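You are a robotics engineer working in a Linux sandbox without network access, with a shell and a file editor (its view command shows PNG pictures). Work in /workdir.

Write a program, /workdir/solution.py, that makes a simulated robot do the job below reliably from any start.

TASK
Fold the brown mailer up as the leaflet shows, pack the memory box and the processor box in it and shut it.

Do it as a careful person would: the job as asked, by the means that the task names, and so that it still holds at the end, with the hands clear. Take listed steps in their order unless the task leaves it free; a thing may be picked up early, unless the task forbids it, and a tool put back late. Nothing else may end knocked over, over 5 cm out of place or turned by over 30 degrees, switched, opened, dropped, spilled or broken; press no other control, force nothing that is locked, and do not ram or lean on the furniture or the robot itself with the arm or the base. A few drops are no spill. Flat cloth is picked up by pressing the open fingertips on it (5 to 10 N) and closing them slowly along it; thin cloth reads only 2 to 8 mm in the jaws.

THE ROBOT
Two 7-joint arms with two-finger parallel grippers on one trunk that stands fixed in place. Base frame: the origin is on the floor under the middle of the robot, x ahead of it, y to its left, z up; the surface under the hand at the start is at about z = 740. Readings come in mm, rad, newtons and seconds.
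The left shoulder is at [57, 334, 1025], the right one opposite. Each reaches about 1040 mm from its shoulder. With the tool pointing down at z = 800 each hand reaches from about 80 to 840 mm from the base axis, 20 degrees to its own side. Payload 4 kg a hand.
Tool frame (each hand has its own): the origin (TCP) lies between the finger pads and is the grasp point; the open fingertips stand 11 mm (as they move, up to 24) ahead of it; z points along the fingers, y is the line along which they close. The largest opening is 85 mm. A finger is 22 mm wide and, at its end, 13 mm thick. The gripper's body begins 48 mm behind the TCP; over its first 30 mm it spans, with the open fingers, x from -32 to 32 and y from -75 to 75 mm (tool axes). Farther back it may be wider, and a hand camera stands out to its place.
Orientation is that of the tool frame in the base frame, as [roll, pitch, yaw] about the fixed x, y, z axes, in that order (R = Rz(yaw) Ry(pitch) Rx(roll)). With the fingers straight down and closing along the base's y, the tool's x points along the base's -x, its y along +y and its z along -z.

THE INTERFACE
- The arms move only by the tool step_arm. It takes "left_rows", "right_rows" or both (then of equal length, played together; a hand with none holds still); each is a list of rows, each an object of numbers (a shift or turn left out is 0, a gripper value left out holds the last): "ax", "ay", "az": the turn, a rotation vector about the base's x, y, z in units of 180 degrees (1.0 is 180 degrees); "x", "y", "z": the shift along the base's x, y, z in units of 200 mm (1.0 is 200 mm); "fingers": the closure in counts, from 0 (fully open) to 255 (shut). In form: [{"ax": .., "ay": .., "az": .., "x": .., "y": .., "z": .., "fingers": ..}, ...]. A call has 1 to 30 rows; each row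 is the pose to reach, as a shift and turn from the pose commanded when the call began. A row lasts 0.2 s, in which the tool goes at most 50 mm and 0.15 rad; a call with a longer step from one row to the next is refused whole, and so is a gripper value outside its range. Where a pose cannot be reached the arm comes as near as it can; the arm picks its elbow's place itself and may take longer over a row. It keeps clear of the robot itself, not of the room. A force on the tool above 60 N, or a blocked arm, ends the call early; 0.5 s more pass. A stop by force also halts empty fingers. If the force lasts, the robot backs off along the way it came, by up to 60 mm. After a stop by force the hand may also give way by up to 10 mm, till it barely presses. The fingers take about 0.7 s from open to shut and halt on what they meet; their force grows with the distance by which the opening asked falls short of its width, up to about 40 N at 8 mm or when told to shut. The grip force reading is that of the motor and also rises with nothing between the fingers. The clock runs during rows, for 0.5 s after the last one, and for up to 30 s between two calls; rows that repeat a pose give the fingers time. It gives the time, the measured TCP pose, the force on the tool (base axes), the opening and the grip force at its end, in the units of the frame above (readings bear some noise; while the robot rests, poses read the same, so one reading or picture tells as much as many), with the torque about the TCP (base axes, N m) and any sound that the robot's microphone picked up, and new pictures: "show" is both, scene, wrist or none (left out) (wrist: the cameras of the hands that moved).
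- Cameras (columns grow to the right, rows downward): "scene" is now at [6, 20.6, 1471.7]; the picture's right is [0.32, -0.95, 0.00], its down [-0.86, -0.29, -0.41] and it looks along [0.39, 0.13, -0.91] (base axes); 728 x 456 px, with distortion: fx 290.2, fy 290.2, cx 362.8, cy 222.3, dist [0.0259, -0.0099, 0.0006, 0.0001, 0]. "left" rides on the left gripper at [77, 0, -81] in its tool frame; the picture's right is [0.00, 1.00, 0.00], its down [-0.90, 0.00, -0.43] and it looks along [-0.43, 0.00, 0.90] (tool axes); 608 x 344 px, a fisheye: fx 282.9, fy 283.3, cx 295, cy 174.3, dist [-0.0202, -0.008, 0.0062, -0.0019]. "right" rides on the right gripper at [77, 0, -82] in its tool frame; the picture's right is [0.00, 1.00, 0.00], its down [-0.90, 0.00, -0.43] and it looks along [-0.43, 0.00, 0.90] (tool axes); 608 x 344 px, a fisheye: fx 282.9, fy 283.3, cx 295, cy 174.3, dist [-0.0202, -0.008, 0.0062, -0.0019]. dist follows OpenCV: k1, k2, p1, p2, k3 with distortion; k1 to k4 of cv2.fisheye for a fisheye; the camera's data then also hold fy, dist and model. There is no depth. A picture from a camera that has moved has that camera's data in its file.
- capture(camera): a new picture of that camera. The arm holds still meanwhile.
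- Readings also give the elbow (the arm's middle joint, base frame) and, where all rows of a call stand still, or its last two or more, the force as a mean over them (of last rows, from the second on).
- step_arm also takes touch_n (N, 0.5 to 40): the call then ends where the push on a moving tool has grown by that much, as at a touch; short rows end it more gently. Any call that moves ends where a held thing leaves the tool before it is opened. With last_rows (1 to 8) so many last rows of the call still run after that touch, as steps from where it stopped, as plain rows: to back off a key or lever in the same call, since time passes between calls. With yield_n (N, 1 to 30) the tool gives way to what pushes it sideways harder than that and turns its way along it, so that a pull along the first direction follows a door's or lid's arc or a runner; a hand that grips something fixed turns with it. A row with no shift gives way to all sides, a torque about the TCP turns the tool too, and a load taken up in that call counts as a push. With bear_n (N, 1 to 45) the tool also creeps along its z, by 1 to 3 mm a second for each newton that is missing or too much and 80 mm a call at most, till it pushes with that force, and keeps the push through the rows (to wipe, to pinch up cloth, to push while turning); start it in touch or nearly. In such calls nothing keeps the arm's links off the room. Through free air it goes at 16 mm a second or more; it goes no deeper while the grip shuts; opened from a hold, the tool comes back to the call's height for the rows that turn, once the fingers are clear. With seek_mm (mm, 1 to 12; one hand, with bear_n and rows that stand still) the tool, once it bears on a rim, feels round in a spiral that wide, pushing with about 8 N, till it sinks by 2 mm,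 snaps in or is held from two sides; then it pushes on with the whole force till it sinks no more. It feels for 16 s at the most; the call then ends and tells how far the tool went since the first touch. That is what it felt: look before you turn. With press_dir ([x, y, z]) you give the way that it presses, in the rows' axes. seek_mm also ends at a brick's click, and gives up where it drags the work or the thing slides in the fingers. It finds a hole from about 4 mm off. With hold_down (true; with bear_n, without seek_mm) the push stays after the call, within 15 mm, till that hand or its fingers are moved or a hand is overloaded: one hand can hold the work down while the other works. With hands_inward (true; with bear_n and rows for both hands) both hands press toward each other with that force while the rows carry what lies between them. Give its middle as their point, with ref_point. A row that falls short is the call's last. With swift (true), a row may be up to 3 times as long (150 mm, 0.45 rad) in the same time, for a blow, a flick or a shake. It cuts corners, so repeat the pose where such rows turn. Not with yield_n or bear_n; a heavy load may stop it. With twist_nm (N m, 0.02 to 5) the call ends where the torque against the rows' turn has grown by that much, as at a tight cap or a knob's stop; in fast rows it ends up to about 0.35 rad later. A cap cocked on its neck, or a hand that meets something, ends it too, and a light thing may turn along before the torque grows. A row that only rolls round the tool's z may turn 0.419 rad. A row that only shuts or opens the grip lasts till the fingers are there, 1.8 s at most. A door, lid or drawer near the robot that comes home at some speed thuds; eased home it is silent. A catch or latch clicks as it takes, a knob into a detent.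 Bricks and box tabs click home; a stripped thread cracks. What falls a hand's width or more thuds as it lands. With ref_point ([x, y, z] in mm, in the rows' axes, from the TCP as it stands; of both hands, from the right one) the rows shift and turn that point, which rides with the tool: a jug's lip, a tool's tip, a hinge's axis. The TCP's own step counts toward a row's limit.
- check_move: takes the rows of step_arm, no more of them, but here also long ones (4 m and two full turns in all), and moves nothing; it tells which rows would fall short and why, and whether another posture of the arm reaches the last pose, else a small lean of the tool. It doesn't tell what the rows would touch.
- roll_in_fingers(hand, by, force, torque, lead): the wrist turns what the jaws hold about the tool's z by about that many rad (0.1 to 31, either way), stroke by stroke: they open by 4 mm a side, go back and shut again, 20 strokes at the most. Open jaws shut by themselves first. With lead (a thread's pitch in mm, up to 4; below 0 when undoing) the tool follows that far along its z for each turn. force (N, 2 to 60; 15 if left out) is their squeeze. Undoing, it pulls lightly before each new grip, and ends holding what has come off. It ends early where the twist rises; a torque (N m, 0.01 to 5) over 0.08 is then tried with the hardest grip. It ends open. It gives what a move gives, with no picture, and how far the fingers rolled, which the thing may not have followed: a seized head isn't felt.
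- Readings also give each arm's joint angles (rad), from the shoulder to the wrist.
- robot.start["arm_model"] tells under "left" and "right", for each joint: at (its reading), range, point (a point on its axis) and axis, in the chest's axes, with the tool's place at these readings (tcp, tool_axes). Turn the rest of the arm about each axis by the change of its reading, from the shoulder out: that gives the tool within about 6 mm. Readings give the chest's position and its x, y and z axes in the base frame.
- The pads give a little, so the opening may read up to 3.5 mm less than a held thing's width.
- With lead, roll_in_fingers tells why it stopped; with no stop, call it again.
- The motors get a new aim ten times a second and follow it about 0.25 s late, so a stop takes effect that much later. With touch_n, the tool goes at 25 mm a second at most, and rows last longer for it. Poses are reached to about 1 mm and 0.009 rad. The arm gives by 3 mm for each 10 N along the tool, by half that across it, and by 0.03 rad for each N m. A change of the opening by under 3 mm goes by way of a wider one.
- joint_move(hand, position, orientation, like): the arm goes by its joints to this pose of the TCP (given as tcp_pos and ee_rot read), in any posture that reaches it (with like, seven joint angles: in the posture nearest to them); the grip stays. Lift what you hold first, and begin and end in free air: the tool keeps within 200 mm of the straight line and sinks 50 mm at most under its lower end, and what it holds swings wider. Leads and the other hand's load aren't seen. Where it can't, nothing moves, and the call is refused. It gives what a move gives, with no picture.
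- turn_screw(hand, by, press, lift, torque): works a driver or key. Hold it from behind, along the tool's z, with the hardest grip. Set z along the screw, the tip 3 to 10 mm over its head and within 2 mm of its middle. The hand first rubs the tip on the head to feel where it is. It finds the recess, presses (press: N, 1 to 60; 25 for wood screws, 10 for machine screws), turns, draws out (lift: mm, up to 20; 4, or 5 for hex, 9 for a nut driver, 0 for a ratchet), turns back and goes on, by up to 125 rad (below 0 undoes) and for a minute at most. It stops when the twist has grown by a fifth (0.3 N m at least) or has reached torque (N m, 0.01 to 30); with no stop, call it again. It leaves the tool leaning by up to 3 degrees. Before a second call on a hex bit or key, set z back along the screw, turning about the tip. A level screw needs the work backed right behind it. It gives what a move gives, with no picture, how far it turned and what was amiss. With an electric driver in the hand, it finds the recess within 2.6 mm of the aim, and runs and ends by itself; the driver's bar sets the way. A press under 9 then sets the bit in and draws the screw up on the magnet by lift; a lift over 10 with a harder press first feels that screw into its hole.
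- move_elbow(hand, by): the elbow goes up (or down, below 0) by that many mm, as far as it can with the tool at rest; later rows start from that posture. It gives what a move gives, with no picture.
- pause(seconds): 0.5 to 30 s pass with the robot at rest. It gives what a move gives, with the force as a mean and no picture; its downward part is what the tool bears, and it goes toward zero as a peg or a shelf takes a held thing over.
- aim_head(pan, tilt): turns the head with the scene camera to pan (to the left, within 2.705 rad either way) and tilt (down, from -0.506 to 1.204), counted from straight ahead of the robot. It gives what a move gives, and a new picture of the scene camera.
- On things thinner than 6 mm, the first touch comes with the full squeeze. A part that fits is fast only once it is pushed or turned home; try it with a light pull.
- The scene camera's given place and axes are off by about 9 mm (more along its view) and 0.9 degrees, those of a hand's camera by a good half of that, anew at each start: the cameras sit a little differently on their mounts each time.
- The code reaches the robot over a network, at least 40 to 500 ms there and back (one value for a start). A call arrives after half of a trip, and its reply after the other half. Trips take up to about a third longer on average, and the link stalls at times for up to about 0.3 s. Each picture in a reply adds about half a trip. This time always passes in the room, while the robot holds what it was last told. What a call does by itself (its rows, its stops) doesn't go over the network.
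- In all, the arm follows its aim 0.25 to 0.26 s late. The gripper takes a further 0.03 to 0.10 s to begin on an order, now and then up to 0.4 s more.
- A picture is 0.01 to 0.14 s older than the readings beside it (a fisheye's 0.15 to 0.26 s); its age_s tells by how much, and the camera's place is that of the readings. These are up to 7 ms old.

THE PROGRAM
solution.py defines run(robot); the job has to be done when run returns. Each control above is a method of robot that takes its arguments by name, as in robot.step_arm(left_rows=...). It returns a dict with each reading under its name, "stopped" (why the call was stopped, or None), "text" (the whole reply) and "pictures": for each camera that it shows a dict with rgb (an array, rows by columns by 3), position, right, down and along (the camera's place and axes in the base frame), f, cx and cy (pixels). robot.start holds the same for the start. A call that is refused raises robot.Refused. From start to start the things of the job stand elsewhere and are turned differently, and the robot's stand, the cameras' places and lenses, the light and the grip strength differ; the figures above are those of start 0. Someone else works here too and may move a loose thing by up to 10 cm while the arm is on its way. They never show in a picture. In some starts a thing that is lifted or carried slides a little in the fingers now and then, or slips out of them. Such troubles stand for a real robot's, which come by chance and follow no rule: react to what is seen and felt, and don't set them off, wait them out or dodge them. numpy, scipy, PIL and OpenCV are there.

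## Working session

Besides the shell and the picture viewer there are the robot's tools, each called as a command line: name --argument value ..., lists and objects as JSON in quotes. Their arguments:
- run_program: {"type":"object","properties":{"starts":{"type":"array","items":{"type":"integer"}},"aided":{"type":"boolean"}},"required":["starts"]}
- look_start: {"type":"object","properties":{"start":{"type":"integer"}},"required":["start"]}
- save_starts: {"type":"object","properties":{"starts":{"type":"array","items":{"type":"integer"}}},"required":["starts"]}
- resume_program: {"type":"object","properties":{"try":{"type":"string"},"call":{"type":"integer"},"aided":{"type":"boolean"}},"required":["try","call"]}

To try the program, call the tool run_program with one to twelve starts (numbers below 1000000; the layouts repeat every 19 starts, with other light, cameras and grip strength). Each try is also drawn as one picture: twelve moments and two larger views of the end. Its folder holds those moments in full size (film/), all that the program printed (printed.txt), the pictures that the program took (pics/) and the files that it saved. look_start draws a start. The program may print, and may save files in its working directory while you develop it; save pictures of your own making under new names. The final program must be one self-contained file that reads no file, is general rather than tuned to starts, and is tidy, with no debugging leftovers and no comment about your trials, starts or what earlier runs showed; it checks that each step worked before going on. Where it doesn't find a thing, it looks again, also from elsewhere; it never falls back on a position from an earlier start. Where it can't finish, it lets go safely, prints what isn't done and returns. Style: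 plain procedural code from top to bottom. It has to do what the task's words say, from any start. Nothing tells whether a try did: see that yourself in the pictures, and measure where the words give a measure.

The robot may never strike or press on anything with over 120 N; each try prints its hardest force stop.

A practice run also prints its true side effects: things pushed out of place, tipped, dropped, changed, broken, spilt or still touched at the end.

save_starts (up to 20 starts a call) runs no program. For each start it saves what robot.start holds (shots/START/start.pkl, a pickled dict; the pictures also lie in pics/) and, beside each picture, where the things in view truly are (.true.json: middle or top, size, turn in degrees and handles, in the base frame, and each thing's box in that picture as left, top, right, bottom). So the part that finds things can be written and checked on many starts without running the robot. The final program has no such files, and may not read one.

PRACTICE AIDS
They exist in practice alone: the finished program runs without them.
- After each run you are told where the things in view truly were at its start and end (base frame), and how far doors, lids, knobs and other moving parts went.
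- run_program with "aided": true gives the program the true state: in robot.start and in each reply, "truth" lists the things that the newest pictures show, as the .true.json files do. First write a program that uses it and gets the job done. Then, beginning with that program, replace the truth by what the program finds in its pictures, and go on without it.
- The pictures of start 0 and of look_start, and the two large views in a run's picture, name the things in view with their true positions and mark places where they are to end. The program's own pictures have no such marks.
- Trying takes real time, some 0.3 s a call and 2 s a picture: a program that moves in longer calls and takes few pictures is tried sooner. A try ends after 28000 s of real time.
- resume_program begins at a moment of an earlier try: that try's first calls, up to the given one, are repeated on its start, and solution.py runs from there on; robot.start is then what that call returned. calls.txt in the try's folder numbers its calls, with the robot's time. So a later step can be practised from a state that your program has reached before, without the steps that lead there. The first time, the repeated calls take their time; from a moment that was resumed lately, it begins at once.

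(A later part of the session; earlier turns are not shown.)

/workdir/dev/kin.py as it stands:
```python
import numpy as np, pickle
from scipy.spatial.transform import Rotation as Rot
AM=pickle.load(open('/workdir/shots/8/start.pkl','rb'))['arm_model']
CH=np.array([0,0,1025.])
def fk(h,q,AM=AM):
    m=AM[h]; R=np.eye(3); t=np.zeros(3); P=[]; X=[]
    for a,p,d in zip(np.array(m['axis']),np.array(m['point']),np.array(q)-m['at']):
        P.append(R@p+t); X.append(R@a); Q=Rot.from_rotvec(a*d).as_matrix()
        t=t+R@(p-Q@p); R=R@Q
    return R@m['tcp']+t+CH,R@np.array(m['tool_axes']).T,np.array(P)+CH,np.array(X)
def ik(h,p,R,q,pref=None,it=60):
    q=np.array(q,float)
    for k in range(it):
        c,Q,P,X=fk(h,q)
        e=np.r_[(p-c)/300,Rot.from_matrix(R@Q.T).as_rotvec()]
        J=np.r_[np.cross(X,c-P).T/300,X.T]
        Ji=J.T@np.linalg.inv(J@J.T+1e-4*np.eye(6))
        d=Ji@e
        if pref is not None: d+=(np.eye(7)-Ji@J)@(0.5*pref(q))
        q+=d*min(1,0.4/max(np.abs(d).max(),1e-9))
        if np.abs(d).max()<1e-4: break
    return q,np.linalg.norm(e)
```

```bash
cd /workdir && cat dev/lib.py && cat solution.py
```

```text
import numpy as np, pickle, time
from scipy.spatial.transform import Rotation as Rot
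np.set_printoptions(precision=1,suppress=True,linewidth=200)
G={}
HANDS=('left','right')
LOG=None
def log(*a):
    print(*a,file=G['log'],flush=True)
def A(*a): return np.array(a,float)
def unit(v): v=np.array(v,float); return v/np.linalg.norm(v)
def rv(v): return Rot.from_rotvec(v).as_matrix()
def rot(axis,deg): return rv(unit(axis)*np.radians(deg))
def Rx(d): return rot([1,0,0],d)
def Ry(d): return rot([0,1,0],d)
def Rz(d): return rot([0,0,1],d)
def frame(z,x):
    z=unit(z); x=np.array(x,float); x=unit(x-z*(x@z))
    return np.c_[x,np.cross(z,x),z]
DOWN=frame([0,0,-1],[-1,0,0])
def pose(h,r=None):
    r=r or G['r']
    return np.array(r[h+'_tcp_pos'],float), Rot.from_euler('xyz',r[h+'_ee_rot']).as_matrix()
def force(h): return np.array(G['r'][h+'_contact_force'],float)
def init(robot):
    G['robot']=robot; G['r']=robot.start; G['log']=open('log.txt','w'); G['n']=0
    if 'left_tcp_pos' not in G['r']: G['r']=robot.pause(seconds=0.5); G['n']+=1
    G['cmd']={h:pose(h) for h in HANDS}
    G['T']={}
    note(robot.start)
def note(r):
    for t in r.get('truth') or []: G['T'][t['name']]=t
def extra(r):
    keep=[l for l in r['text'].split('\n') if not l.startswith(('time:','left_','right_','chest','head pan','left joints','right joints','stops so far'))]
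    return ' | '.join(keep)
def report(tag,hands):
    r=G['r']; s=f"[{G['n']}] {r['time']:.1f} {tag}"
    for h in hands:
        p,R=pose(h); pc,Rc=G['cmd'][h]
        s+=f" {h[0].upper()} p{p} e{p-pc} a{np.degrees(Rot.from_matrix(R@Rc.T).as_rotvec())} F{force(h)} g{r[h+'_finger_gap']}"
    log(s,extra(r))
    with open('joints.txt','a') as f: print(G['n'],*[x for h in HANDS for x in list(r[h+'_tcp_pos'])+list(r[h+'_ee_rot'])+list(r[h+'_joint angles'])+list(r[h+'_elbow'])],file=f)
FWD=frame([0,0,-1],[1,0,0])
def split(h,R):
    z=R[:,2]; ax=np.cross([0,0,-1],z); s=np.linalg.norm(ax)
    t=ax/s*np.arctan2(s,-z[2]) if s>1e-9 else np.zeros(3)
    x=rv(t).T@R[:,0]; mid=55 if h=='right' else -55
    return t,(np.degrees(np.arctan2(x[1],x[0]))-mid+180)%360-180+mid
def interp(a,b,mm=45,rad=0.14,n=None,h=None):
    d=b[0]-a[0]; w=Rot.from_matrix(b[1]@a[1].T).as_rotvec()
    if h and np.linalg.norm(w)>0.3:
        (t0,y0),(t1,y1)=split(h,a[1]),split(h,b[1])
        n=n or int(max(np.linalg.norm(d)/mm,np.hypot(np.linalg.norm(t1-t0),np.radians(y1-y0))*1.15/rad))+1
        while True:
            out=[(a[0]+d*k/n,rv(t0+(t1-t0)*k/n)@Rz(y0+(y1-y0)*k/n)@FWD) for k in range(0,n+1)]
            if max(Rot.from_matrix(q[1]@r[1].T).magnitude() for q,r in zip(out,out[1:]))<0.148: return out[1:]
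            n+=1
    n=n or int(max(np.linalg.norm(d)/mm,np.linalg.norm(w)/rad))+1
    return [(a[0]+d*k/n,rv(w*k/n)@a[1]) for k in range(1,n+1)]
def play(paths,fingers=None,tag='',**opt):
    """paths: hand -> list of (p,R[,fingers])"""
    n=max(len(v) for v in paths.values())
    paths={h:list(v)+[v[-1]]*(n-len(v)) for h,v in paths.items()}
    i=0
    while i<n:
        m=min(30,n-i)
        for h,v in paths.items():
            for k in range(m):
                if Rot.from_matrix(v[i+k][1]@G['cmd'][h][1].T).magnitude()>2.9: m=k; break
        kw={}
        for h,v in paths.items():
            p0,R0=G['cmd'][h]; rows=[]
            for q in v[i:i+m]:
                d=(q[0]-p0)/200; w=Rot.from_matrix(q[1]@R0.T).as_rotvec()/np.pi
                row=dict(x=d[0],y=d[1],z=d[2],ax=w[0],ay=w[1],az=w[2])
                if len(q)>2 and q[2] is not None: row['fingers']=q[2]
                elif fingers is not None: row['fingers']=fingers
                rows.append({k:float(x) for k,x in row.items()})
            kw[h+'_rows']=rows
        r=G['robot'].step_arm(**kw,**opt); G['r']=r; G['n']+=1; note(r)
        for h,v in paths.items():
            pts=[G['cmd'][h]]+[q[:2] for q in v[i:i+m]]
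            G['cmd'][h]=pts[-1]
            if r['stopped'] and "on the row's line" in r['text']:
                p=pose(h)[0]; best=None
                for a,b in zip(pts,pts[1:]):
                    d=b[0]-a[0]; t=np.clip((p-a[0])@d/max(d@d,1e-9),0,1); q=a[0]+t*d; e=np.linalg.norm(q-p)
                    if best is None or e<best[0]: best=(e,q,rv(t*Rot.from_matrix(b[1]@a[1].T).as_rotvec())@a[1])
                G['cmd'][h]=best[1:]
            elif r['stopped'] or 'bear_n' in opt: G['cmd'][h]=pose(h)
        if r['stopped']:
            for h in HANDS:
                if h not in paths: G['cmd'][h]=pose(h)
        report(tag,paths)
        for h,v in paths.items():
            if not r['stopped'] and not opt and i+m==n and n>1 and np.linalg.norm(v[-1][0]-v[-2][0])<2 and np.linalg.norm(force(h))<1.8:
                G['cmd'][h]=(G['cmd'][h][0]+0.7*(pose(h)[0]-G['cmd'][h][0]),G['cmd'][h][1])
        if 'out of reach' in r['text'] or 'kept clear' in r['text']:
            if not G.get('lax'): raise RuntimeError('reach: '+extra(r))
            for h in paths: G['cmd'][h]=pose(h)
        if r['stopped']: break
        i+=m
    return r
def go(h,p,R=None,mm=45,rad=0.14,hold=0,**kw):
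    a=G['cmd'][h]; b=(np.array(p,float),a[1] if R is None else R)
    return play({h:interp(a,b,mm,rad,h=h)+[b]*hold},**kw)
def via(h,pts,mm=45,rad=0.14,hold=0,**kw):
    a=G['cmd'][h]; path=[]
    for q in pts:
        b=(np.array(q[0],float),a[1] if q[1] is None else q[1]); f=q[2] if len(q)>2 else None
        path+=[x+(f,) for x in interp(a,b,mm,rad,h=h)]; a=b
    return play({h:path+[path[-1]]*hold},**kw)
def rel(h,d,**kw): return go(h,G['cmd'][h][0]+np.array(d,float),**kw)
def grip(h,f,n=1): return play({h:[G['cmd'][h]]*n},fingers=f,tag='grip')
def pause(s=0.5,hands=HANDS):
    G['r']=G['robot'].pause(seconds=s); G['n']+=1; report('pause',hands)
SHORT={'front wall':'F','back wall':'B','lid':'Lid','tuck flap':'Tk'}
for s in ('left','right'):
    for k,v in {'front ear':'fe','back ear':'be','outer wall':'ow','wall top':'wt','inner wall':'iw','lid wing':'wg'}.items(): SHORT[s+' '+k]=s[0].upper()+v
def snap(cam='scene',tag=''):
    r=G['robot'].capture(camera=cam); G['n']+=1; note(r); state(r,tag+' '+cam)
    return r['pictures'][cam]
def state(r,tag):
    T={t['name']:t for t in r.get('truth') or []}
    m=T.get('brown mailer')
    log(f"[{G['n']}] SEEN {tag}:",(m['centre'],m['yaw'],m['tilt']) if m else '',' '.join(f"{v}={T['brown mailer '+k]['now']:.0f}" for k,v in SHORT.items() if 'brown mailer '+k in T))
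def mailer():
    m=G['T']['brown mailer']; return A(m['centre'][0],m['centre'][1],740),Rz(m['yaw'])
TIP=23.9
def W(u,v,w):
    o,R=G['M']; return o+R@A(u,v,w)
def D(u,v,w): return G['M'][1]@A(u,v,w)
def tcp(tip,R,off=(0,0,TIP)): return np.array(tip,float)-R@np.array(off,float)
def remail():
    snap('scene'); G['M']=mailer()
def FM(h): return G['M'][1].T@force(h)
def tipM(h,off=(0,0,TIP)):
    p,R=pose(h); return G['M'][1].T@(p+R@np.array(off,float)-G['M'][0])
def brief(h,tag=''):
    log(f"      {tag} tipM{tipM(h)} FM{FM(h)}")

def now(k): return G['T']['brown mailer '+k]['now']
def hold(h,u,v,R,N=25):
    go(h,tcp(W(u,v,14),R),R,fingers=255)
    rel(h,[0,0,-20],mm=3,touch_n=3,tag='touch')
    play({h:[G['cmd'][h]]*4},bear_n=N,hold_down=True,press_dir=[0,0,-1],tag='hold')
def unhold(h,up=40):
    rel(h,[0,0,up],mm=12,hold=2); G['cmd'][h]=(pose(h)[0],G['cmd'][h][1])
def edge_lift(h,edge,n,L,top,R,off=11,Fn=8):
    """edge: (u,v) of the edge; n: inward direction in mailer axes"""
    n=A(n[0],n[1],0); t=np.cross([0,0,1],n); e=A(edge[0],edge[1],0)
    go(h,tcp(W(*(e-n*(off+5)+A(0,0,8))),R),R,fingers=255,hold=1)
    rel(h,[0,0,-14],mm=2,touch_n=2,tag='table')
    rel(h,D(*n*12),mm=1,touch_n=3,tag='edge')
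    for k in range(5):
        F=FM(h)
        if abs(-F@n-Fn)<2: break
        rel(h,D(*(t*(F@t)*0.3+n*np.clip((Fn+F@n)*0.3,-2,2))),mm=0.7,hold=3); brief(h,'pre')
    prev=0
    for al in top:
        p0=G['cmd'][h][0]; F=FM(h); Fr=-(F@n)*np.cos(np.radians(prev))+F[2]*np.sin(np.radians(prev))
        c=t*(F@t)*0.3+(n*np.cos(np.radians(prev))-A(0,0,np.sin(np.radians(prev))))*np.clip((Fn-Fr)*0.2,-1,1)
        path=[(p0+D(*(c*(k+1)/8+n*L*(np.cos(np.radians(prev))-np.cos(np.radians(x)))+A(0,0,L*(np.sin(np.radians(x))-np.sin(np.radians(prev)))))),R) for k,x in enumerate(np.linspace(prev,al,9)[1:])]
        play({h:path+[path[-1]]*3}); brief(h,al); prev=al
import sys; sys.path.insert(0,'/workdir/dev')
from steps import *
def run(robot):
    init(robot); remail()
    H,l,n=lidframe(); U=A(1,0,0)
    RL,RR=wingR('left',l),wingR('right',l)
    o=H+l*30-U*77.5
    sweep('left',[(o-U*90+l*20-n*0,RL,CEN,cnt(40)),(o-U*55+l*15,RL,CEN),(o+U*14,RL,CEN)],mm=25); grip('left',255); snap()
    RF=frame(D(*-l),D(-1,0,0)); f=H+l*99.6+U*10
    sweep('right',[(A(150,20,200),RF,CEN),(f+l*85-n*10,RF,CEN)],mm=40,hold=0)
    crimp('right',f,l,n,RF)
    w=H+l*60+U*77.5
    sweep('right',[(A(170,80,200),RR,CEN)],mm=40,hold=0)
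    crimp('right',w,U,n,RR,stay=True)
    grip('left',cnt(36)); sweep('left',[(o-U*70+l*20,RL,CEN)],mm=25,hold=0)
    wl=H+l*60-U*77.5
    crimp('left',wl,-U,n,RL)
    uncrimp('right',w,U,n,RR)
    snap('left'); snap('right'); pause()
```

```bash
cd /workdir && cat dev/steps.py
```

```text
from lib import *
import kin
S=lambda d: np.sin(np.radians(d))
C=lambda d: np.cos(np.radians(d))
Z=A(0,0,1); CEN=(0,0,TIP); NX=(-11,0,TIP); PX=(11,0,TIP)
SIDE={'right':1,'left':-1}; OTHER={'right':'left','left':'right'}
def T(lean,x):
    "tool leaning by the vector lean (degrees along u, v), camera toward x (mailer axes)"
    a=np.hypot(*lean); d=A(lean[0],lean[1],0)/max(a,1e-9)
    return frame(D(*(-d*S(a)-Z*C(a))),D(x[0],x[1],0))
def both(**k):
    n=max(len(interp(G['cmd'][h],q,h=h)) for h,q in k.items() if h in HANDS)
    return play({h:interp(G['cmd'][h],q,n=n,h=h) for h,q in k.items() if h in HANDS},fingers=k.get('fingers'))
def sweep(h,pts,mm=10,hold=2,**kw):
    """pts: (point in mailer axes,R,off[,fingers]) of a tool point"""
    return via(h,[(tcp(W(*q[0]),q[1],q[2]),q[1])+tuple(q[3:]) for q in pts],mm=mm,hold=hold,**kw)
def down(h,p,R,off=CEN,top=90,f=255):
    "travel above, then come down gently"
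    a=G['cmd'][h]; q=tcp(W(*p),R,off); z=max(top+740+24,q[2]); path=[]
    for b in ([(A(a[0][0],a[0][1],z),a[1])] if a[0][2]<z-5 else [])+[(A(q[0],q[1],z),R),(q+Z*12,R)]:
        path+=interp(a,b,h=h); a=b
    play({h:path+[(q+Z*5,R),(q+Z*1.5,R),(q,R)]},fingers=f,tag='down')
def press(h,p,R,N=30,top=90):
    low=max(abs(R[2,0])*11+abs(R[2,1])*7.5,abs(R[2,0])*11+abs(R[2,1])*13+4*R[2,2])
    down(h,(p[0],p[1],2+low+5),R,top=top)
    play({h:[G['cmd'][h]]*7},bear_n=N,hold_down=True,press_dir=[0,0,-1],tag='hold')
def sync(h): G['cmd'][h]=(pose(h)[0],G['cmd'][h][1])
def release(h,up=45):
    p,R=G['cmd'][h]; play({h:[(p+Z*up*t,R) for t in (.3,.6,.85,.96,1,1)]},tag='release'); sync(h)
def posture(h,p,R,j3=-0.3):
    s=1 if h=='left' else -1
    w=p-R[:,2]*310-A(60,330*s,1025)
    q=A(-s*np.arctan2(w[1],w[0])+j3*0.8,0.5,j3,1.6,0.2,1.0,0)
    x=kin.fk(h,q)[1]; q[6]=np.arctan2(R[:,0]@x[:,1],R[:,0]@x[:,0])*np.sign(kin.fk(h,q)[3][6]@x[:,2])
    q,e=kin.ik(h,p,R,q,pref=lambda q:A(0,0,j3-q[2],0,0,0,0)*2)
    return (q+np.pi)%(2*np.pi)-np.pi,e
def jm(h,p,R,j3=-0.3):
    q,e=posture(h,np.array(p,float),R,j3)
    r=G['robot'].joint_move(hand=h,position=[float(x) for x in p],orientation=[float(x) for x in Rot.from_matrix(R).as_euler('xyz')],like=[float(x) for x in q])
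    G['r']=r; G['n']+=1; G['cmd'][h]=(np.array(p,float),R); report('jm',[h])
def lift(h,edge,n,L,R,pre=6,top=28,ztop=90):
    """raises an edge by friction; returns the felt hinge point and the face"""
    n=A(n[0],n[1],0); e=A(edge[0],edge[1],0); f=PX if R[:,0]@D(*n)>0 else NX
    down(h,e-n*6+Z*4,R,f,top=ztop)
    rel(h,[0,0,-10],mm=2,touch_n=2,tag='table')
    step=11
    for k in range(5):
        rel(h,D(*n*step)+Z*(0.3 if k==0 else 0),mm=3,hold=3,tag='edge'); brief(h)
        F=FM(h); Fn=-F@n-0.7*max(F[2],0)*(-F@n<5)
        if 6.5<Fn<13: break
        step=np.clip((9-Fn)*0.65,-5,5)
    H=G['M'][1].T@(G['cmd'][h][0]+R@A(*f)-G['M'][0])+n*(L-pre)
    sweep(h,[(H+(L-pre)*(Z*S(a)-n*C(a)),R,f) for a in (1,3,7,12,17,22,top)],hold=0,tag='arc'); brief(h)
    return H,[(H+(L-p)*(Z*S(a)-n*C(a)),R,f) for a,p in ((34,pre),(40,pre),(46,pre),(53,pre+1),(62,pre+3))],f
def carry(h,yaw,c,u=-30):
    R=T((0,0),(1,0))
    down(h,(u,-52,10),R,f=110)
    grip(h,255)
    o,Rm=G['M']; p,R=G['cmd'][h]; y0=np.degrees(np.arctan2(Rm[1,0],Rm[0,0])); dy=(yaw-y0+180)%360-180
    n=int(abs(dy)/6)+6; c=A(c[0],c[1],740)
    path=[(o+(c-o)*t+Rz(dy*t)@(p-o)+A(0,0,0.5),Rz(dy*t)@R) for t in np.linspace(0,1,n+1)[1:]]
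    play({h:path+[(path[-1][0]-Z*2,path[-1][1])]*2})
    G['M']=(c,Rz(yaw))
def chain(b,l,t,u=20,extra=0):
    a=b+l; p=A(u,51.1+56*C(b)+(99.6+extra)*C(a),1+56*S(b)+(99.6+extra)*S(a)); z=-A(0,C(t),S(t))
    return (p-z*8,frame(D(*z),D(1,0,0)),CEN)

def back_wall():
    h,o='right','left'; U=-30
    R=T((0,0),(0,-1))
    H,pts,f=lift(h,(U,256.6),(0,-1),50,R); log(H)
    sweep(h,pts+[(H+A(5,0,34),R,f),(H+A(10,-17,30),R,f)],hold=3); brief(h)
    sweep(h,[(H+A(20,30,40),R,f),(H+A(20,35,75),R,f)],mm=20,hold=0); snap('right')
    grip(o,150); rel(o,[0,0,70],mm=25)
    press(o,(-124,-15),T((-32,0),(-1,0)),N=35)
    q=chain(0,0,90,-10); down(h,q[0],q[1],top=70,f=50)
    grip(h,255); snap('right')
    for seq in ([(b,0,90,-10,min(1.5,b/40)) for b in range(10,101,10)],[(b,0,90,-10,1.5) for b in (110,120,130,140,146,151)],[(b,0,90,-10,1) for b in (135,120,105,90,82)]):
        sweep(h,[chain(*q) for q in seq],mm=20); brief(h); snap('scene')
    grip(h,150); rel(h,[0,0,10]); rel(h,[0,0,70],fingers=100);snap('scene')
def hold_mid(o,u=-20,cam=-1):
    s=-SIDE[o]
    R=T((-s*30,0),(s*cam,0))
    low=11*S(30)
    down(o,(s*u,0,2+low+5),R,f=255,top=100)
    play({o:[G['cmd'][o]]*7},bear_n=30,hold_down=True,press_dir=[0,0,-1],tag='hold')
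def ears(h):
    s=SIDE[h]; R=lambda az:T((s*62*C(az),62*S(az)),(-s*C(az),-S(az)))
    down(h,(s*122,-88,15),R(20),top=60)
    for e,w in ((-1,54),(1,55)):
        P=lambda *a:[((s*u,e*(w-d),15),R(20*np.clip((20-d)/45,0,1)*(e<0)),CEN) for u,d in a]
        sweep(h,P((145,30),(145,-30),(122,-32)) if e>0 else P((122,-24)),mm=30,hold=0)
        r=sweep(h,P((122,-13),(118,7),(106,23),(90,31),(76,32),(62,29)),mm=10,hold=2,touch_n=6); brief(h); snap(h)
        if r['stopped']: raise RuntimeError('ear')
        sweep(h,P((90,31),(130,31)),mm=20,hold=0)
    sweep(h,[((s*160,15,70),R(0),CEN)],mm=30,hold=0); snap('scene')
def prelift(h):
    s=SIDE[h]; R=T((0,0),(-s,0))
    H,pts,f=lift(h,(s*204,0),(-s,0),57,R,ztop=110); log(H)
    sweep(h,pts+[((s*162,0,42),R,f)],hold=1); brief(h); snap(h)
    sweep(h,[((s*190,0,46),R,f),((s*214,0,44),R,f)],mm=15,hold=0); snap(h)
def arc(h,a,r=78,V=-6):
    s=SIDE[h]; k=np.clip((a-20)/50,0,1)
    return ((s*(85.7+r*C(a)),V*k,1+r*S(a)),T((s*40*np.clip((105-a)/70,0,1),-5*k),(-s,0)),PX)
def scoop(h,back=True):
    s=SIDE[h]; R=T((s*40,0),(-s,0))
    sweep(h,[((s*214,0,24),R,PX),((s*212,0,18.5),R,PX)],hold=1)
    sweep(h,[arc(h,a) for a in (13,20,30,40,50)],hold=1); brief(h); snap()
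    sweep(h,[arc(h,a) for a in (60,70,80,90,100,111)],hold=1); brief(h); snap()
    if back: sweep(h,[arc(h,a) for a in (95,80,65)]+[arc(h,42,105)],mm=20,hold=0); snap()
def roll(h):
    s=SIDE[h]; V=-6
    P=lambda *a:[((s*u,V,w),T((s*l,-5),(-s,0)),CEN) for u,w,l in a]
    for seq in (P((46,64,0)),P((38,62,0),(38,52,0),(42,40,0)),P((50,30,0),(58,26,0)),P((65,25,0),(70.5,25,0))):
        r=sweep(h,seq,mm=7); brief(h); snap(OTHER[h])
def crease(h,e,U=0,lean=0,cam=(0,-1),top=100):
    "presses the front (e=-1) or back (e=1) wall down inward"
    R=lambda a:T((0,e*a),cam); k0=np.tan(np.radians(lean))
    come=[((U,e*(98+lean*0.4+k*top*k0),38+k*top),R(lean),CEN,255) for k in (1,0.1,0)]
    pts=[((U,e*v,w),R(lean*k),CEN) for v,w,k in ((62,40,.8),(42,41,.55),(28,32,.3),(24,24,.1),(23,19,0))]
    sweep(h,come,mm=40,hold=0)
    sweep(h,pts,mm=10,hold=2); brief(h); snap()
    sweep(h,pts[-2::-1]+come[:1:-1],mm=15,hold=0)
    sweep(h,come[:1],mm=40,hold=0); snap()
def cnt(gap): return float(np.interp(gap,[0,20,46.7,55.2,65.1,75.1,85.3],[245,195,111,90,60,30,0]))
def fork(h,lean=80,N=38,V=1):
    "lays the open fingers on this side's two ears and draws the walls upright"
    s=SIDE[h]; R=T((s*lean,0),(-s,0)); OP=(-11,0,21)
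    down(h,(s*80,V,62),R,OP,top=70,f=cnt(32))
    rel(h,[0,0,-20],mm=2,touch_n=4,tag='touch'); brief(h); snap(h)
    p=G['cmd'][h][0]-Z*3
    play({h:[(p,R)]*2+[(p+D(0,0,-1.1*k),R,cnt(32-2.7*k)) for k in list(range(1,11))+[10]*2]}); brief(h); snap(h)
    play({h:[G['cmd'][h]]*7},bear_n=N,hold_down=True,press_dir=[0,0,-1],tag='hold')
    snap(h)
def lay(h,N=18):
    "folds the inner wall flat and bears on the wall top"
    s=SIDE[h]; Q=lambda a,b=0:T((s*a,b),(-s,0))
    sweep(h,[((s*57,-6,64),Q(0,-5),NX),((s*57,-3,63),Q(40,-2),NX),((s*62,0,62),Q(78),NX)],hold=1); brief(h); snap()
    sweep(h,[((s*73,0,61.5),Q(78),NX)],mm=4,hold=1); brief(h); snap()
    play({h:[G['cmd'][h]]*7},bear_n=N,hold_down=True,press_dir=[0,0,-1],tag='hold'); brief(h); snap()
def square(h,lean=80,V=1):
    "presses this side's ear tips down, which stands the front and back walls upright"
    s=SIDE[h]; R=T((s*lean,0),(-s,0)); OP=(-11,0,21)
    down(h,(s*80,V,56),R,OP,top=70,f=cnt(32))
    rel(h,[0,0,-20],mm=2,touch_n=4,tag='touch'); brief(h); snap(h)
    p=G['cmd'][h][0]-Z*3
    play({h:[(p,R)]*2+[(p+D(0,0,-1.1*k),R,cnt(32-2.7*k)) for k in list(range(1,11))+[10]*2]}); brief(h); snap(h)
    rel(h,[0,0,50],mm=10,hold=2); snap(h)
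def tuck(h,lean=38,V=-5):
    "pushes the far inner wall down and home"
    s=-SIDE[h]; R=T((-s*lean,0),(s,0))
    pt=lambda a,r=36:((s*(81+r*C(a)),V,57+r*S(a)),R,PX)
    sweep(h,[((s*20,V,100),R,PX,255),pt(165,42)],mm=30,hold=0)
    for seq in ([pt(a) for a in (180,195,210,225,240)],[pt(255)],[pt(265)],[pt(270)],[pt(275)],[pt(280)]):
        sweep(h,seq,mm=6); brief(h); snap(h)
        if np.linalg.norm(force(h))>12: break
    sweep(h,[pt(240),pt(200,45)],mm=10); snap(h)
def face(h,lean,d,V=0,along=0):
    "fingertip end face on the outer wall's top edge, d mm deep"
    s=SIDE[h]; n=A(s*S(lean),0,C(lean)); t=A(-s*C(lean),0,S(lean))
    return (A(s*85.7,V,57)+n*(1-d)+t*along,T((s*lean,0),(-s,0)),CEN)
def arc2(h,a,r=78):
    s=SIDE[h]
    return ((s*(85.7+r*C(a)),0,1+r*S(a)),T((s*np.interp(a,[35,85],[40,20]),0),(-s,0)),PX)
def scoop2(h):
    s=SIDE[h]; R=T((s*40,0),(-s,0)); Q=lambda u,w,l:((s*u,0,w),T((s*l,0),(-s,0)),NX)
    sweep(h,[((s*214,0,24),R,PX),((s*212,0,18.5),R,PX)],hold=1)
    sweep(h,[arc2(h,a) for a in (13,20,30,40,50,60,70,80,90,100)],hold=1); brief(h); snap()
    sweep(h,[Q(62,70,20),Q(54,60,28),Q(52,51,32)],hold=1); brief(h); snap()
def fork2(h,lean=80,V=1):
    s=SIDE[h]; R=T((s*lean,0),(-s,0)); OP=(-11,0,21)
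    down(h,(s*80,V,58),R,OP,top=90,f=cnt(32))
    rel(h,[0,0,-20],mm=2,touch_n=4,tag='touch'); brief(h); snap(h)
    p=G['cmd'][h][0]-Z*3
    play({h:[(p,R)]*2+[(p+D(0,0,-1.1*k),R,cnt(32-2.7*k)) for k in list(range(1,11))+[10]*2]}); brief(h); snap(h)
def roll2(h):
    s=SIDE[h]; V=-6
    P=lambda *a:[((s*u,V,w),T((s*l,-5),(-s,0)),CEN) for u,w,l in a]
    for seq in (P((42,50,10),(42,40,0)),P((50,30,0),(58,26,0)),P((65,25,0),(70.5,25,0)),P((70.5,19,0)),P((70.5,15,0)),P((70.5,11,0)),P((70.5,7,0)),P((70.5,3,0))):
        r=sweep(h,seq,mm=7); brief(h); snap(OTHER[h])
        if np.linalg.norm(force(h))>25: break
    sweep(h,P((66,20,0),(55,30,0),(45,45,0))); snap(OTHER[h])
def fork3(h,lean=80,V=1,N=18):
    s=SIDE[h]; R=T((s*lean,0),(-s,0)); OP=(-11,0,21)
    down(h,(s*82,V,60),R,OP,top=90,f=cnt(44))
    rel(h,[0,0,-20],mm=2,touch_n=3,tag='touch'); brief(h); snap(h)
    p=G['cmd'][h][0]-Z*1.5
    play({h:[(p,R)]+[(p+D(-s*3*k,0,0),R) for k in (1,2,3,4,5,6,6)]}); brief(h); snap(h)
    p=G['cmd'][h][0]
    play({h:[(p+D(s*0.25*k,0,-0.8*k-0.02*k*k),R,cnt(44-3.4*k)) for k in list(range(1,13))+[12]*2]}); brief(h); snap(h)
    play({h:[G['cmd'][h]]*5},bear_n=N,hold_down=True,press_dir=[0,0,-1],tag='hold'); brief(h); snap(h)
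def scoop3(h):
    s=SIDE[h]; R=T((s*40,0),(-s,0)); V=-6
    Q=lambda u,w,l:((s*u,V,w),T((s*l,-5),(-s,0)),NX)
    sweep(h,[((s*214,0,24),R,PX),((s*212,0,18.5),R,PX)],hold=1)
    pts=[((s*(85.7+78*C(a)),V*a/100,1+78*S(a)),T((s*np.interp(a,[35,85],[40,20]),-a/20),(-s,0)),PX) for a in (13,20,30,40,50,60,70,80,90,100)]
    sweep(h,pts,hold=1); brief(h); snap()
    sweep(h,[Q(63,71,20),Q(57,63,28),Q(56,59,30)],hold=1); brief(h); snap()
def square2(h,lean=80,V=1):
    s=SIDE[h]; R=T((s*lean,0),(-s,0)); OP=(-11,0,21)
    down(h,(s*80,V,60),R,OP,top=90,f=cnt(46))
    rel(h,[0,0,-20],mm=2,touch_n=4,tag='touch'); brief(h); snap(h)
    p=G['cmd'][h][0]-Z*3
    play({h:[(p,R)]*2+[(p+D(s*0.25*k,0,-0.7*k-0.02*k*k),R,cnt(46-3.1*k)) for k in list(range(1,15))+[14]*2]}); brief(h); snap()
    rel(h,[0,0,50],mm=10,hold=0); snap()
def roll3(h):
    s=SIDE[h]; V=-6
    P=lambda *a:[((s*u,V,w),T((s*l,-5),(-s,0)),CEN) for u,w,l in a]
    Q=lambda *a:[((s*u,V,w),T((s*l,-5),(-s,0)),NX) for u,w,l in a]
    for seq in (Q((52,52,28),(51,45,25)),Q((51,36,15),(53,30,5)),P((51,27,0),(58,27,0),(66,27,0),(72,27,0))):
        r=sweep(h,seq,mm=7); brief(h); snap()
    for w in (18,14,10,5):
        r=sweep(h,P((72,w,0)),mm=3); brief(h); snap()
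        if 'click' in r['text'] or force(h)[2]>42: break
    sweep(h,P((70,27,0),(55,40,0),(55,100,0)),mm=15,hold=0); sync(h); snap()
def hold_top(o,N=35):
    s=SIDE[o]; R=T((s*76,0),(-s,0))
    down(o,(s*64,-8,59),R,NX,top=100)
    play({o:[G['cmd'][o]]*7},bear_n=N,hold_down=True,press_dir=[0,0,-1],tag='hold')
def ears_again(h):
    s=SIDE[h]; R=T((s*58,0),(-s,0)); P=lambda *a:[((s*u,v,w),R,CEN) for u,v,w in a]
    sweep(h,P((125,0,45),(122,0,20)),mm=25,hold=0)
    sweep(h,P((75,0,18),(63,-10,18),(62,-24,18),(62,-32,18)),mm=10); brief(h); snap(h)
    sweep(h,P((62,0,18),(62,24,18),(62,32,18)),mm=10); brief(h); snap(h)
    sweep(h,P((62,0,18),(62,0,70),(130,-5,80)),mm=20,hold=0); snap(h)
def ears_again(h):
    s=SIDE[h]; R=T((s*58,0),(-s,0)); P=lambda *a:[((s*u,v,w),R,CEN) for u,v,w in a]
    sweep(h,P((128,-22,45)),mm=25,hold=0)
    for e in (-1,1):
        sweep(h,P((125,e*23,18),(105,e*23,18)),mm=25,hold=0)
        sweep(h,P((85,e*24,18),(70,e*28,18),(62,e*31.5,18)),mm=10); brief(h); snap(h)
        sweep(h,P((72,e*26,18),(90,e*23,18),(125,e*23,18)),mm=20,hold=0)
    sweep(h,P((140,0,70)),mm=30,hold=0); snap(h)
def lidframe(B=85,L=0):
    H=A(0,51.1+56*C(B),1+56*S(B)); l=A(0,C(B+L),S(B+L)); n=A(0,-S(B+L),C(B+L)); return H,l,n
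def wingR(h,l,lam=75):
    return frame(D(*(A(-SIDE[h]*S(lam),0,0)-l*C(lam))),D(*l))
def crimp(h,o,out,n,R,gap=7,stay=False,tag=''):
    "sweeps a flap with hinge point o (pointing along out) over toward n and pinches it flat"
    P=lambda *a:[(o+out*x+n*(y-18),R,(0,0,21.5),cnt(36)) for x,y in a]
    sweep(h,P((80,-22),(30,-22)),mm=30,hold=0)
    sweep(h,P((28,-8),(24,6),(14,18),(0,22),(-14,21),(-28,19)),mm=9,hold=2); brief(h); snap(OTHER[h])
    play({h:[G['cmd'][h]+(cnt(g),) for g in (28,20,14,gap,gap,gap)]}); brief(h); snap(OTHER[h])
    if not stay: uncrimp(h,o,out,n,R)
def uncrimp(h,o,out,n,R):
    P=lambda *a:[(o+out*x+n*(y-18),R,(0,0,21.5),cnt(36)) for x,y in a]
    grip(h,cnt(36),3); sweep(h,P((0,21),(60,19)),mm=15,hold=0); snap()
```

```bash
cd /workdir && ls runs/061_start10 runs/061_start10/pics runs/061_start10/film; cat dev/s.sh dev/l.sh; cat dev/m.py
```

```text
runs/061_start10:
calls.txt
film
film.png
joints.txt
log.txt
pics
printed.txt
solution.py

runs/061_start10/film:
00_332s.png
01_351s.png
02_369s.png
03_390s.png
04_406s.png
05_411s.png
06_411s.png
07_425s.png
08_450s.png
09_450s.png
10_454s.png
11_455s.png

runs/061_start10/pics:
250_scene.json
250_scene.png
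253_scene.json
253_scene.png
257_left.json
257_left.png
259_left.json
259_left.png
262_scene.json
262_scene.png
266_left.json
266_left.png
268_left.json
268_left.png
273_right.json
273_right.png
275_right.json
275_right.png
279_scene.json
279_scene.png
282_scene.json
282_scene.png
283_left.json
283_left.png
284_right.json
284_right.png
#!/bin/bash
# s.sh [regex of parts to drop]
bash /workdir/dev/l.sh | grep -E "SEEN|tipM|lick|ound|stopped|Error|reach|runs/" | sed -E -e "s/ (${1:-zzz})=-?[0-9]+//g" -e 's/\.0([,)]|\])/\1/g' | awk '/tipM/{printf "%s",$0; next}{print}' | sed -e 's/SEEN *[a-z]*://' -e 's/  */ /g'
#!/bin/bash
d=$(ls -d /workdir/runs/*/ | tail -1); echo $d $(date +%H:%M)
sed -e 's/the force on the tool changed by as much as was asked; the commanded pose now lies on the row.s line, as far along as the tool got/TOUCH/' $d/log.txt
#!/usr/bin/env python3
"""montage: m.py [run] [-c cols] [-s scale] [-crop l,t,r,b] patterns..."""
import sys,glob,os
from PIL import Image, ImageDraw
a=sys.argv[1:]; cols=2; sc=1; crop=None; run=sorted(glob.glob('/workdir/runs/*/'))[-1]; pats=[]; out='/workdir/tmp/a.png'
while a:
    x=a.pop(0)
    if x=='-c': cols=int(a.pop(0))
    elif x=='-s': sc=float(a.pop(0))
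    elif x=='-o': out='/workdir/tmp/'+a.pop(0)+'.png'
    elif x=='-r': run=glob.glob('/workdir/runs/*'+a.pop(0)+'_*/')[0]
    elif x=='-crop': crop=tuple(int(v) for v in a.pop(0).split(','))
    else: pats.append(x)
fs=[]
for p in pats: fs+=sorted(glob.glob(run+'pics/*'+p+'*.png')) if '/' not in p else sorted(glob.glob(run+p+'*.png'))
fs=[f for f in fs if '/000_' not in f]
ims=[]
for f in fs:
    im=Image.open(f).convert('RGB')
    if crop: im=im.crop(crop)
    im=im.resize((int(im.width*sc),int(im.height*sc)),Image.LANCZOS); ImageDraw.Draw(im).text((3,3),os.path.basename(f),fill=(255,255,0)); ims.append(im)
w=max(i.width for i in ims); h=max(i.height for i in ims); cols=min(cols,len(ims))
M=Image.new('RGB',(w*cols,h*((len(ims)+cols-1)//cols)))
for k,i in enumerate(ims): M.paste(i,((k%cols)*w,(k//cols)*h))
M.save(out); print([os.path.basename(f) for f in fs],M.size)
```

```bash
cd /workdir && bash dev/s.sh 'Lfe|Lbe|Rfe|Rbe|Low|Lwt|Liw|Row|Rwt|Riw'; python3 dev/m.py -c 3 -s 0.9 262 268 273 275 279 282
```

```text
/workdir/runs/061_start10/ 13:11
[1] ([327, -165, 741], -91, 0) Lwg=1 Rwg=-1
[4] ([324, -164, 741], -91, 0) Lid=-0 Lwg=-0 Rwg=-1
 tipM[ 8.9 60.5 123.6] FM[ 0.2 -1.6 1.7][8] ([324, -165, 743], -91, 2) B=85 Lid=2 Tk=149 Lwg=-0 Rwg=-1
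 tipM[ 9.1 60.8 123.2] FM[-0.4 -2.7 -0.3][10] ([327, -166, 741], -90, 0) B=85 Lid=-0 Tk=171 Lwg=-1 Rwg=-1
[13] ([325, -165, 741], -91, 0) F=85 B=85 Lid=-0 Tk=92 Lwg=-0 Rwg=-1
 tipM[ 47.8 60.9 115.9] FM[ 0.1 -0.6 -0.8][17] ([326, -165, 741], -91, 0) B=85 Lid=-0 Tk=92 Lwg=-0 Rwg=150
 tipM[ 47.4 60.9 116. ] FM[ 0.1 -0.4 0.1][19] ([327, -166, 741], -90, 0) B=85 Lid=-0 Tk=92 Lwg=-1 Rwg=172
 tipM[-56.8 59.3 115.2] FM[-28.8 -2.8 0.4][24] ([317, -199, 742], -74, 1) B=85 Lid=-0 Tk=92 Lwg=-5 Rwg=172
 tipM[-54. 63.5 115.4] FM[-21. 0.5 1.4][26] ([314, -200, 748], -82, 8) F=85 B=85 Lid=5 Tk=92 Lwg=5 Rwg=172
[29] ([328, -178, 742], -91, 1) F=85 B=85 Lid=0 Tk=92 Lwg=5 Rwg=171
[32] ([351, -176, 741], -100, 0) F=85 B=85 Lid=0 Tk=92 Lwg=5 Rwg=103
[33] ([351, -176, 741], -100, 0) B=85 Lid=0 Tk=92 Lwg=5 Rwg=103
[34] ([351, -176, 741], -100, 0) Lid=0 Tk=92 Lwg=5 Rwg=103
['262_scene.png', '268_left.png', '273_right.png', '275_right.png', '279_scene.png', '282_scene.png'] (1965, 820)
```

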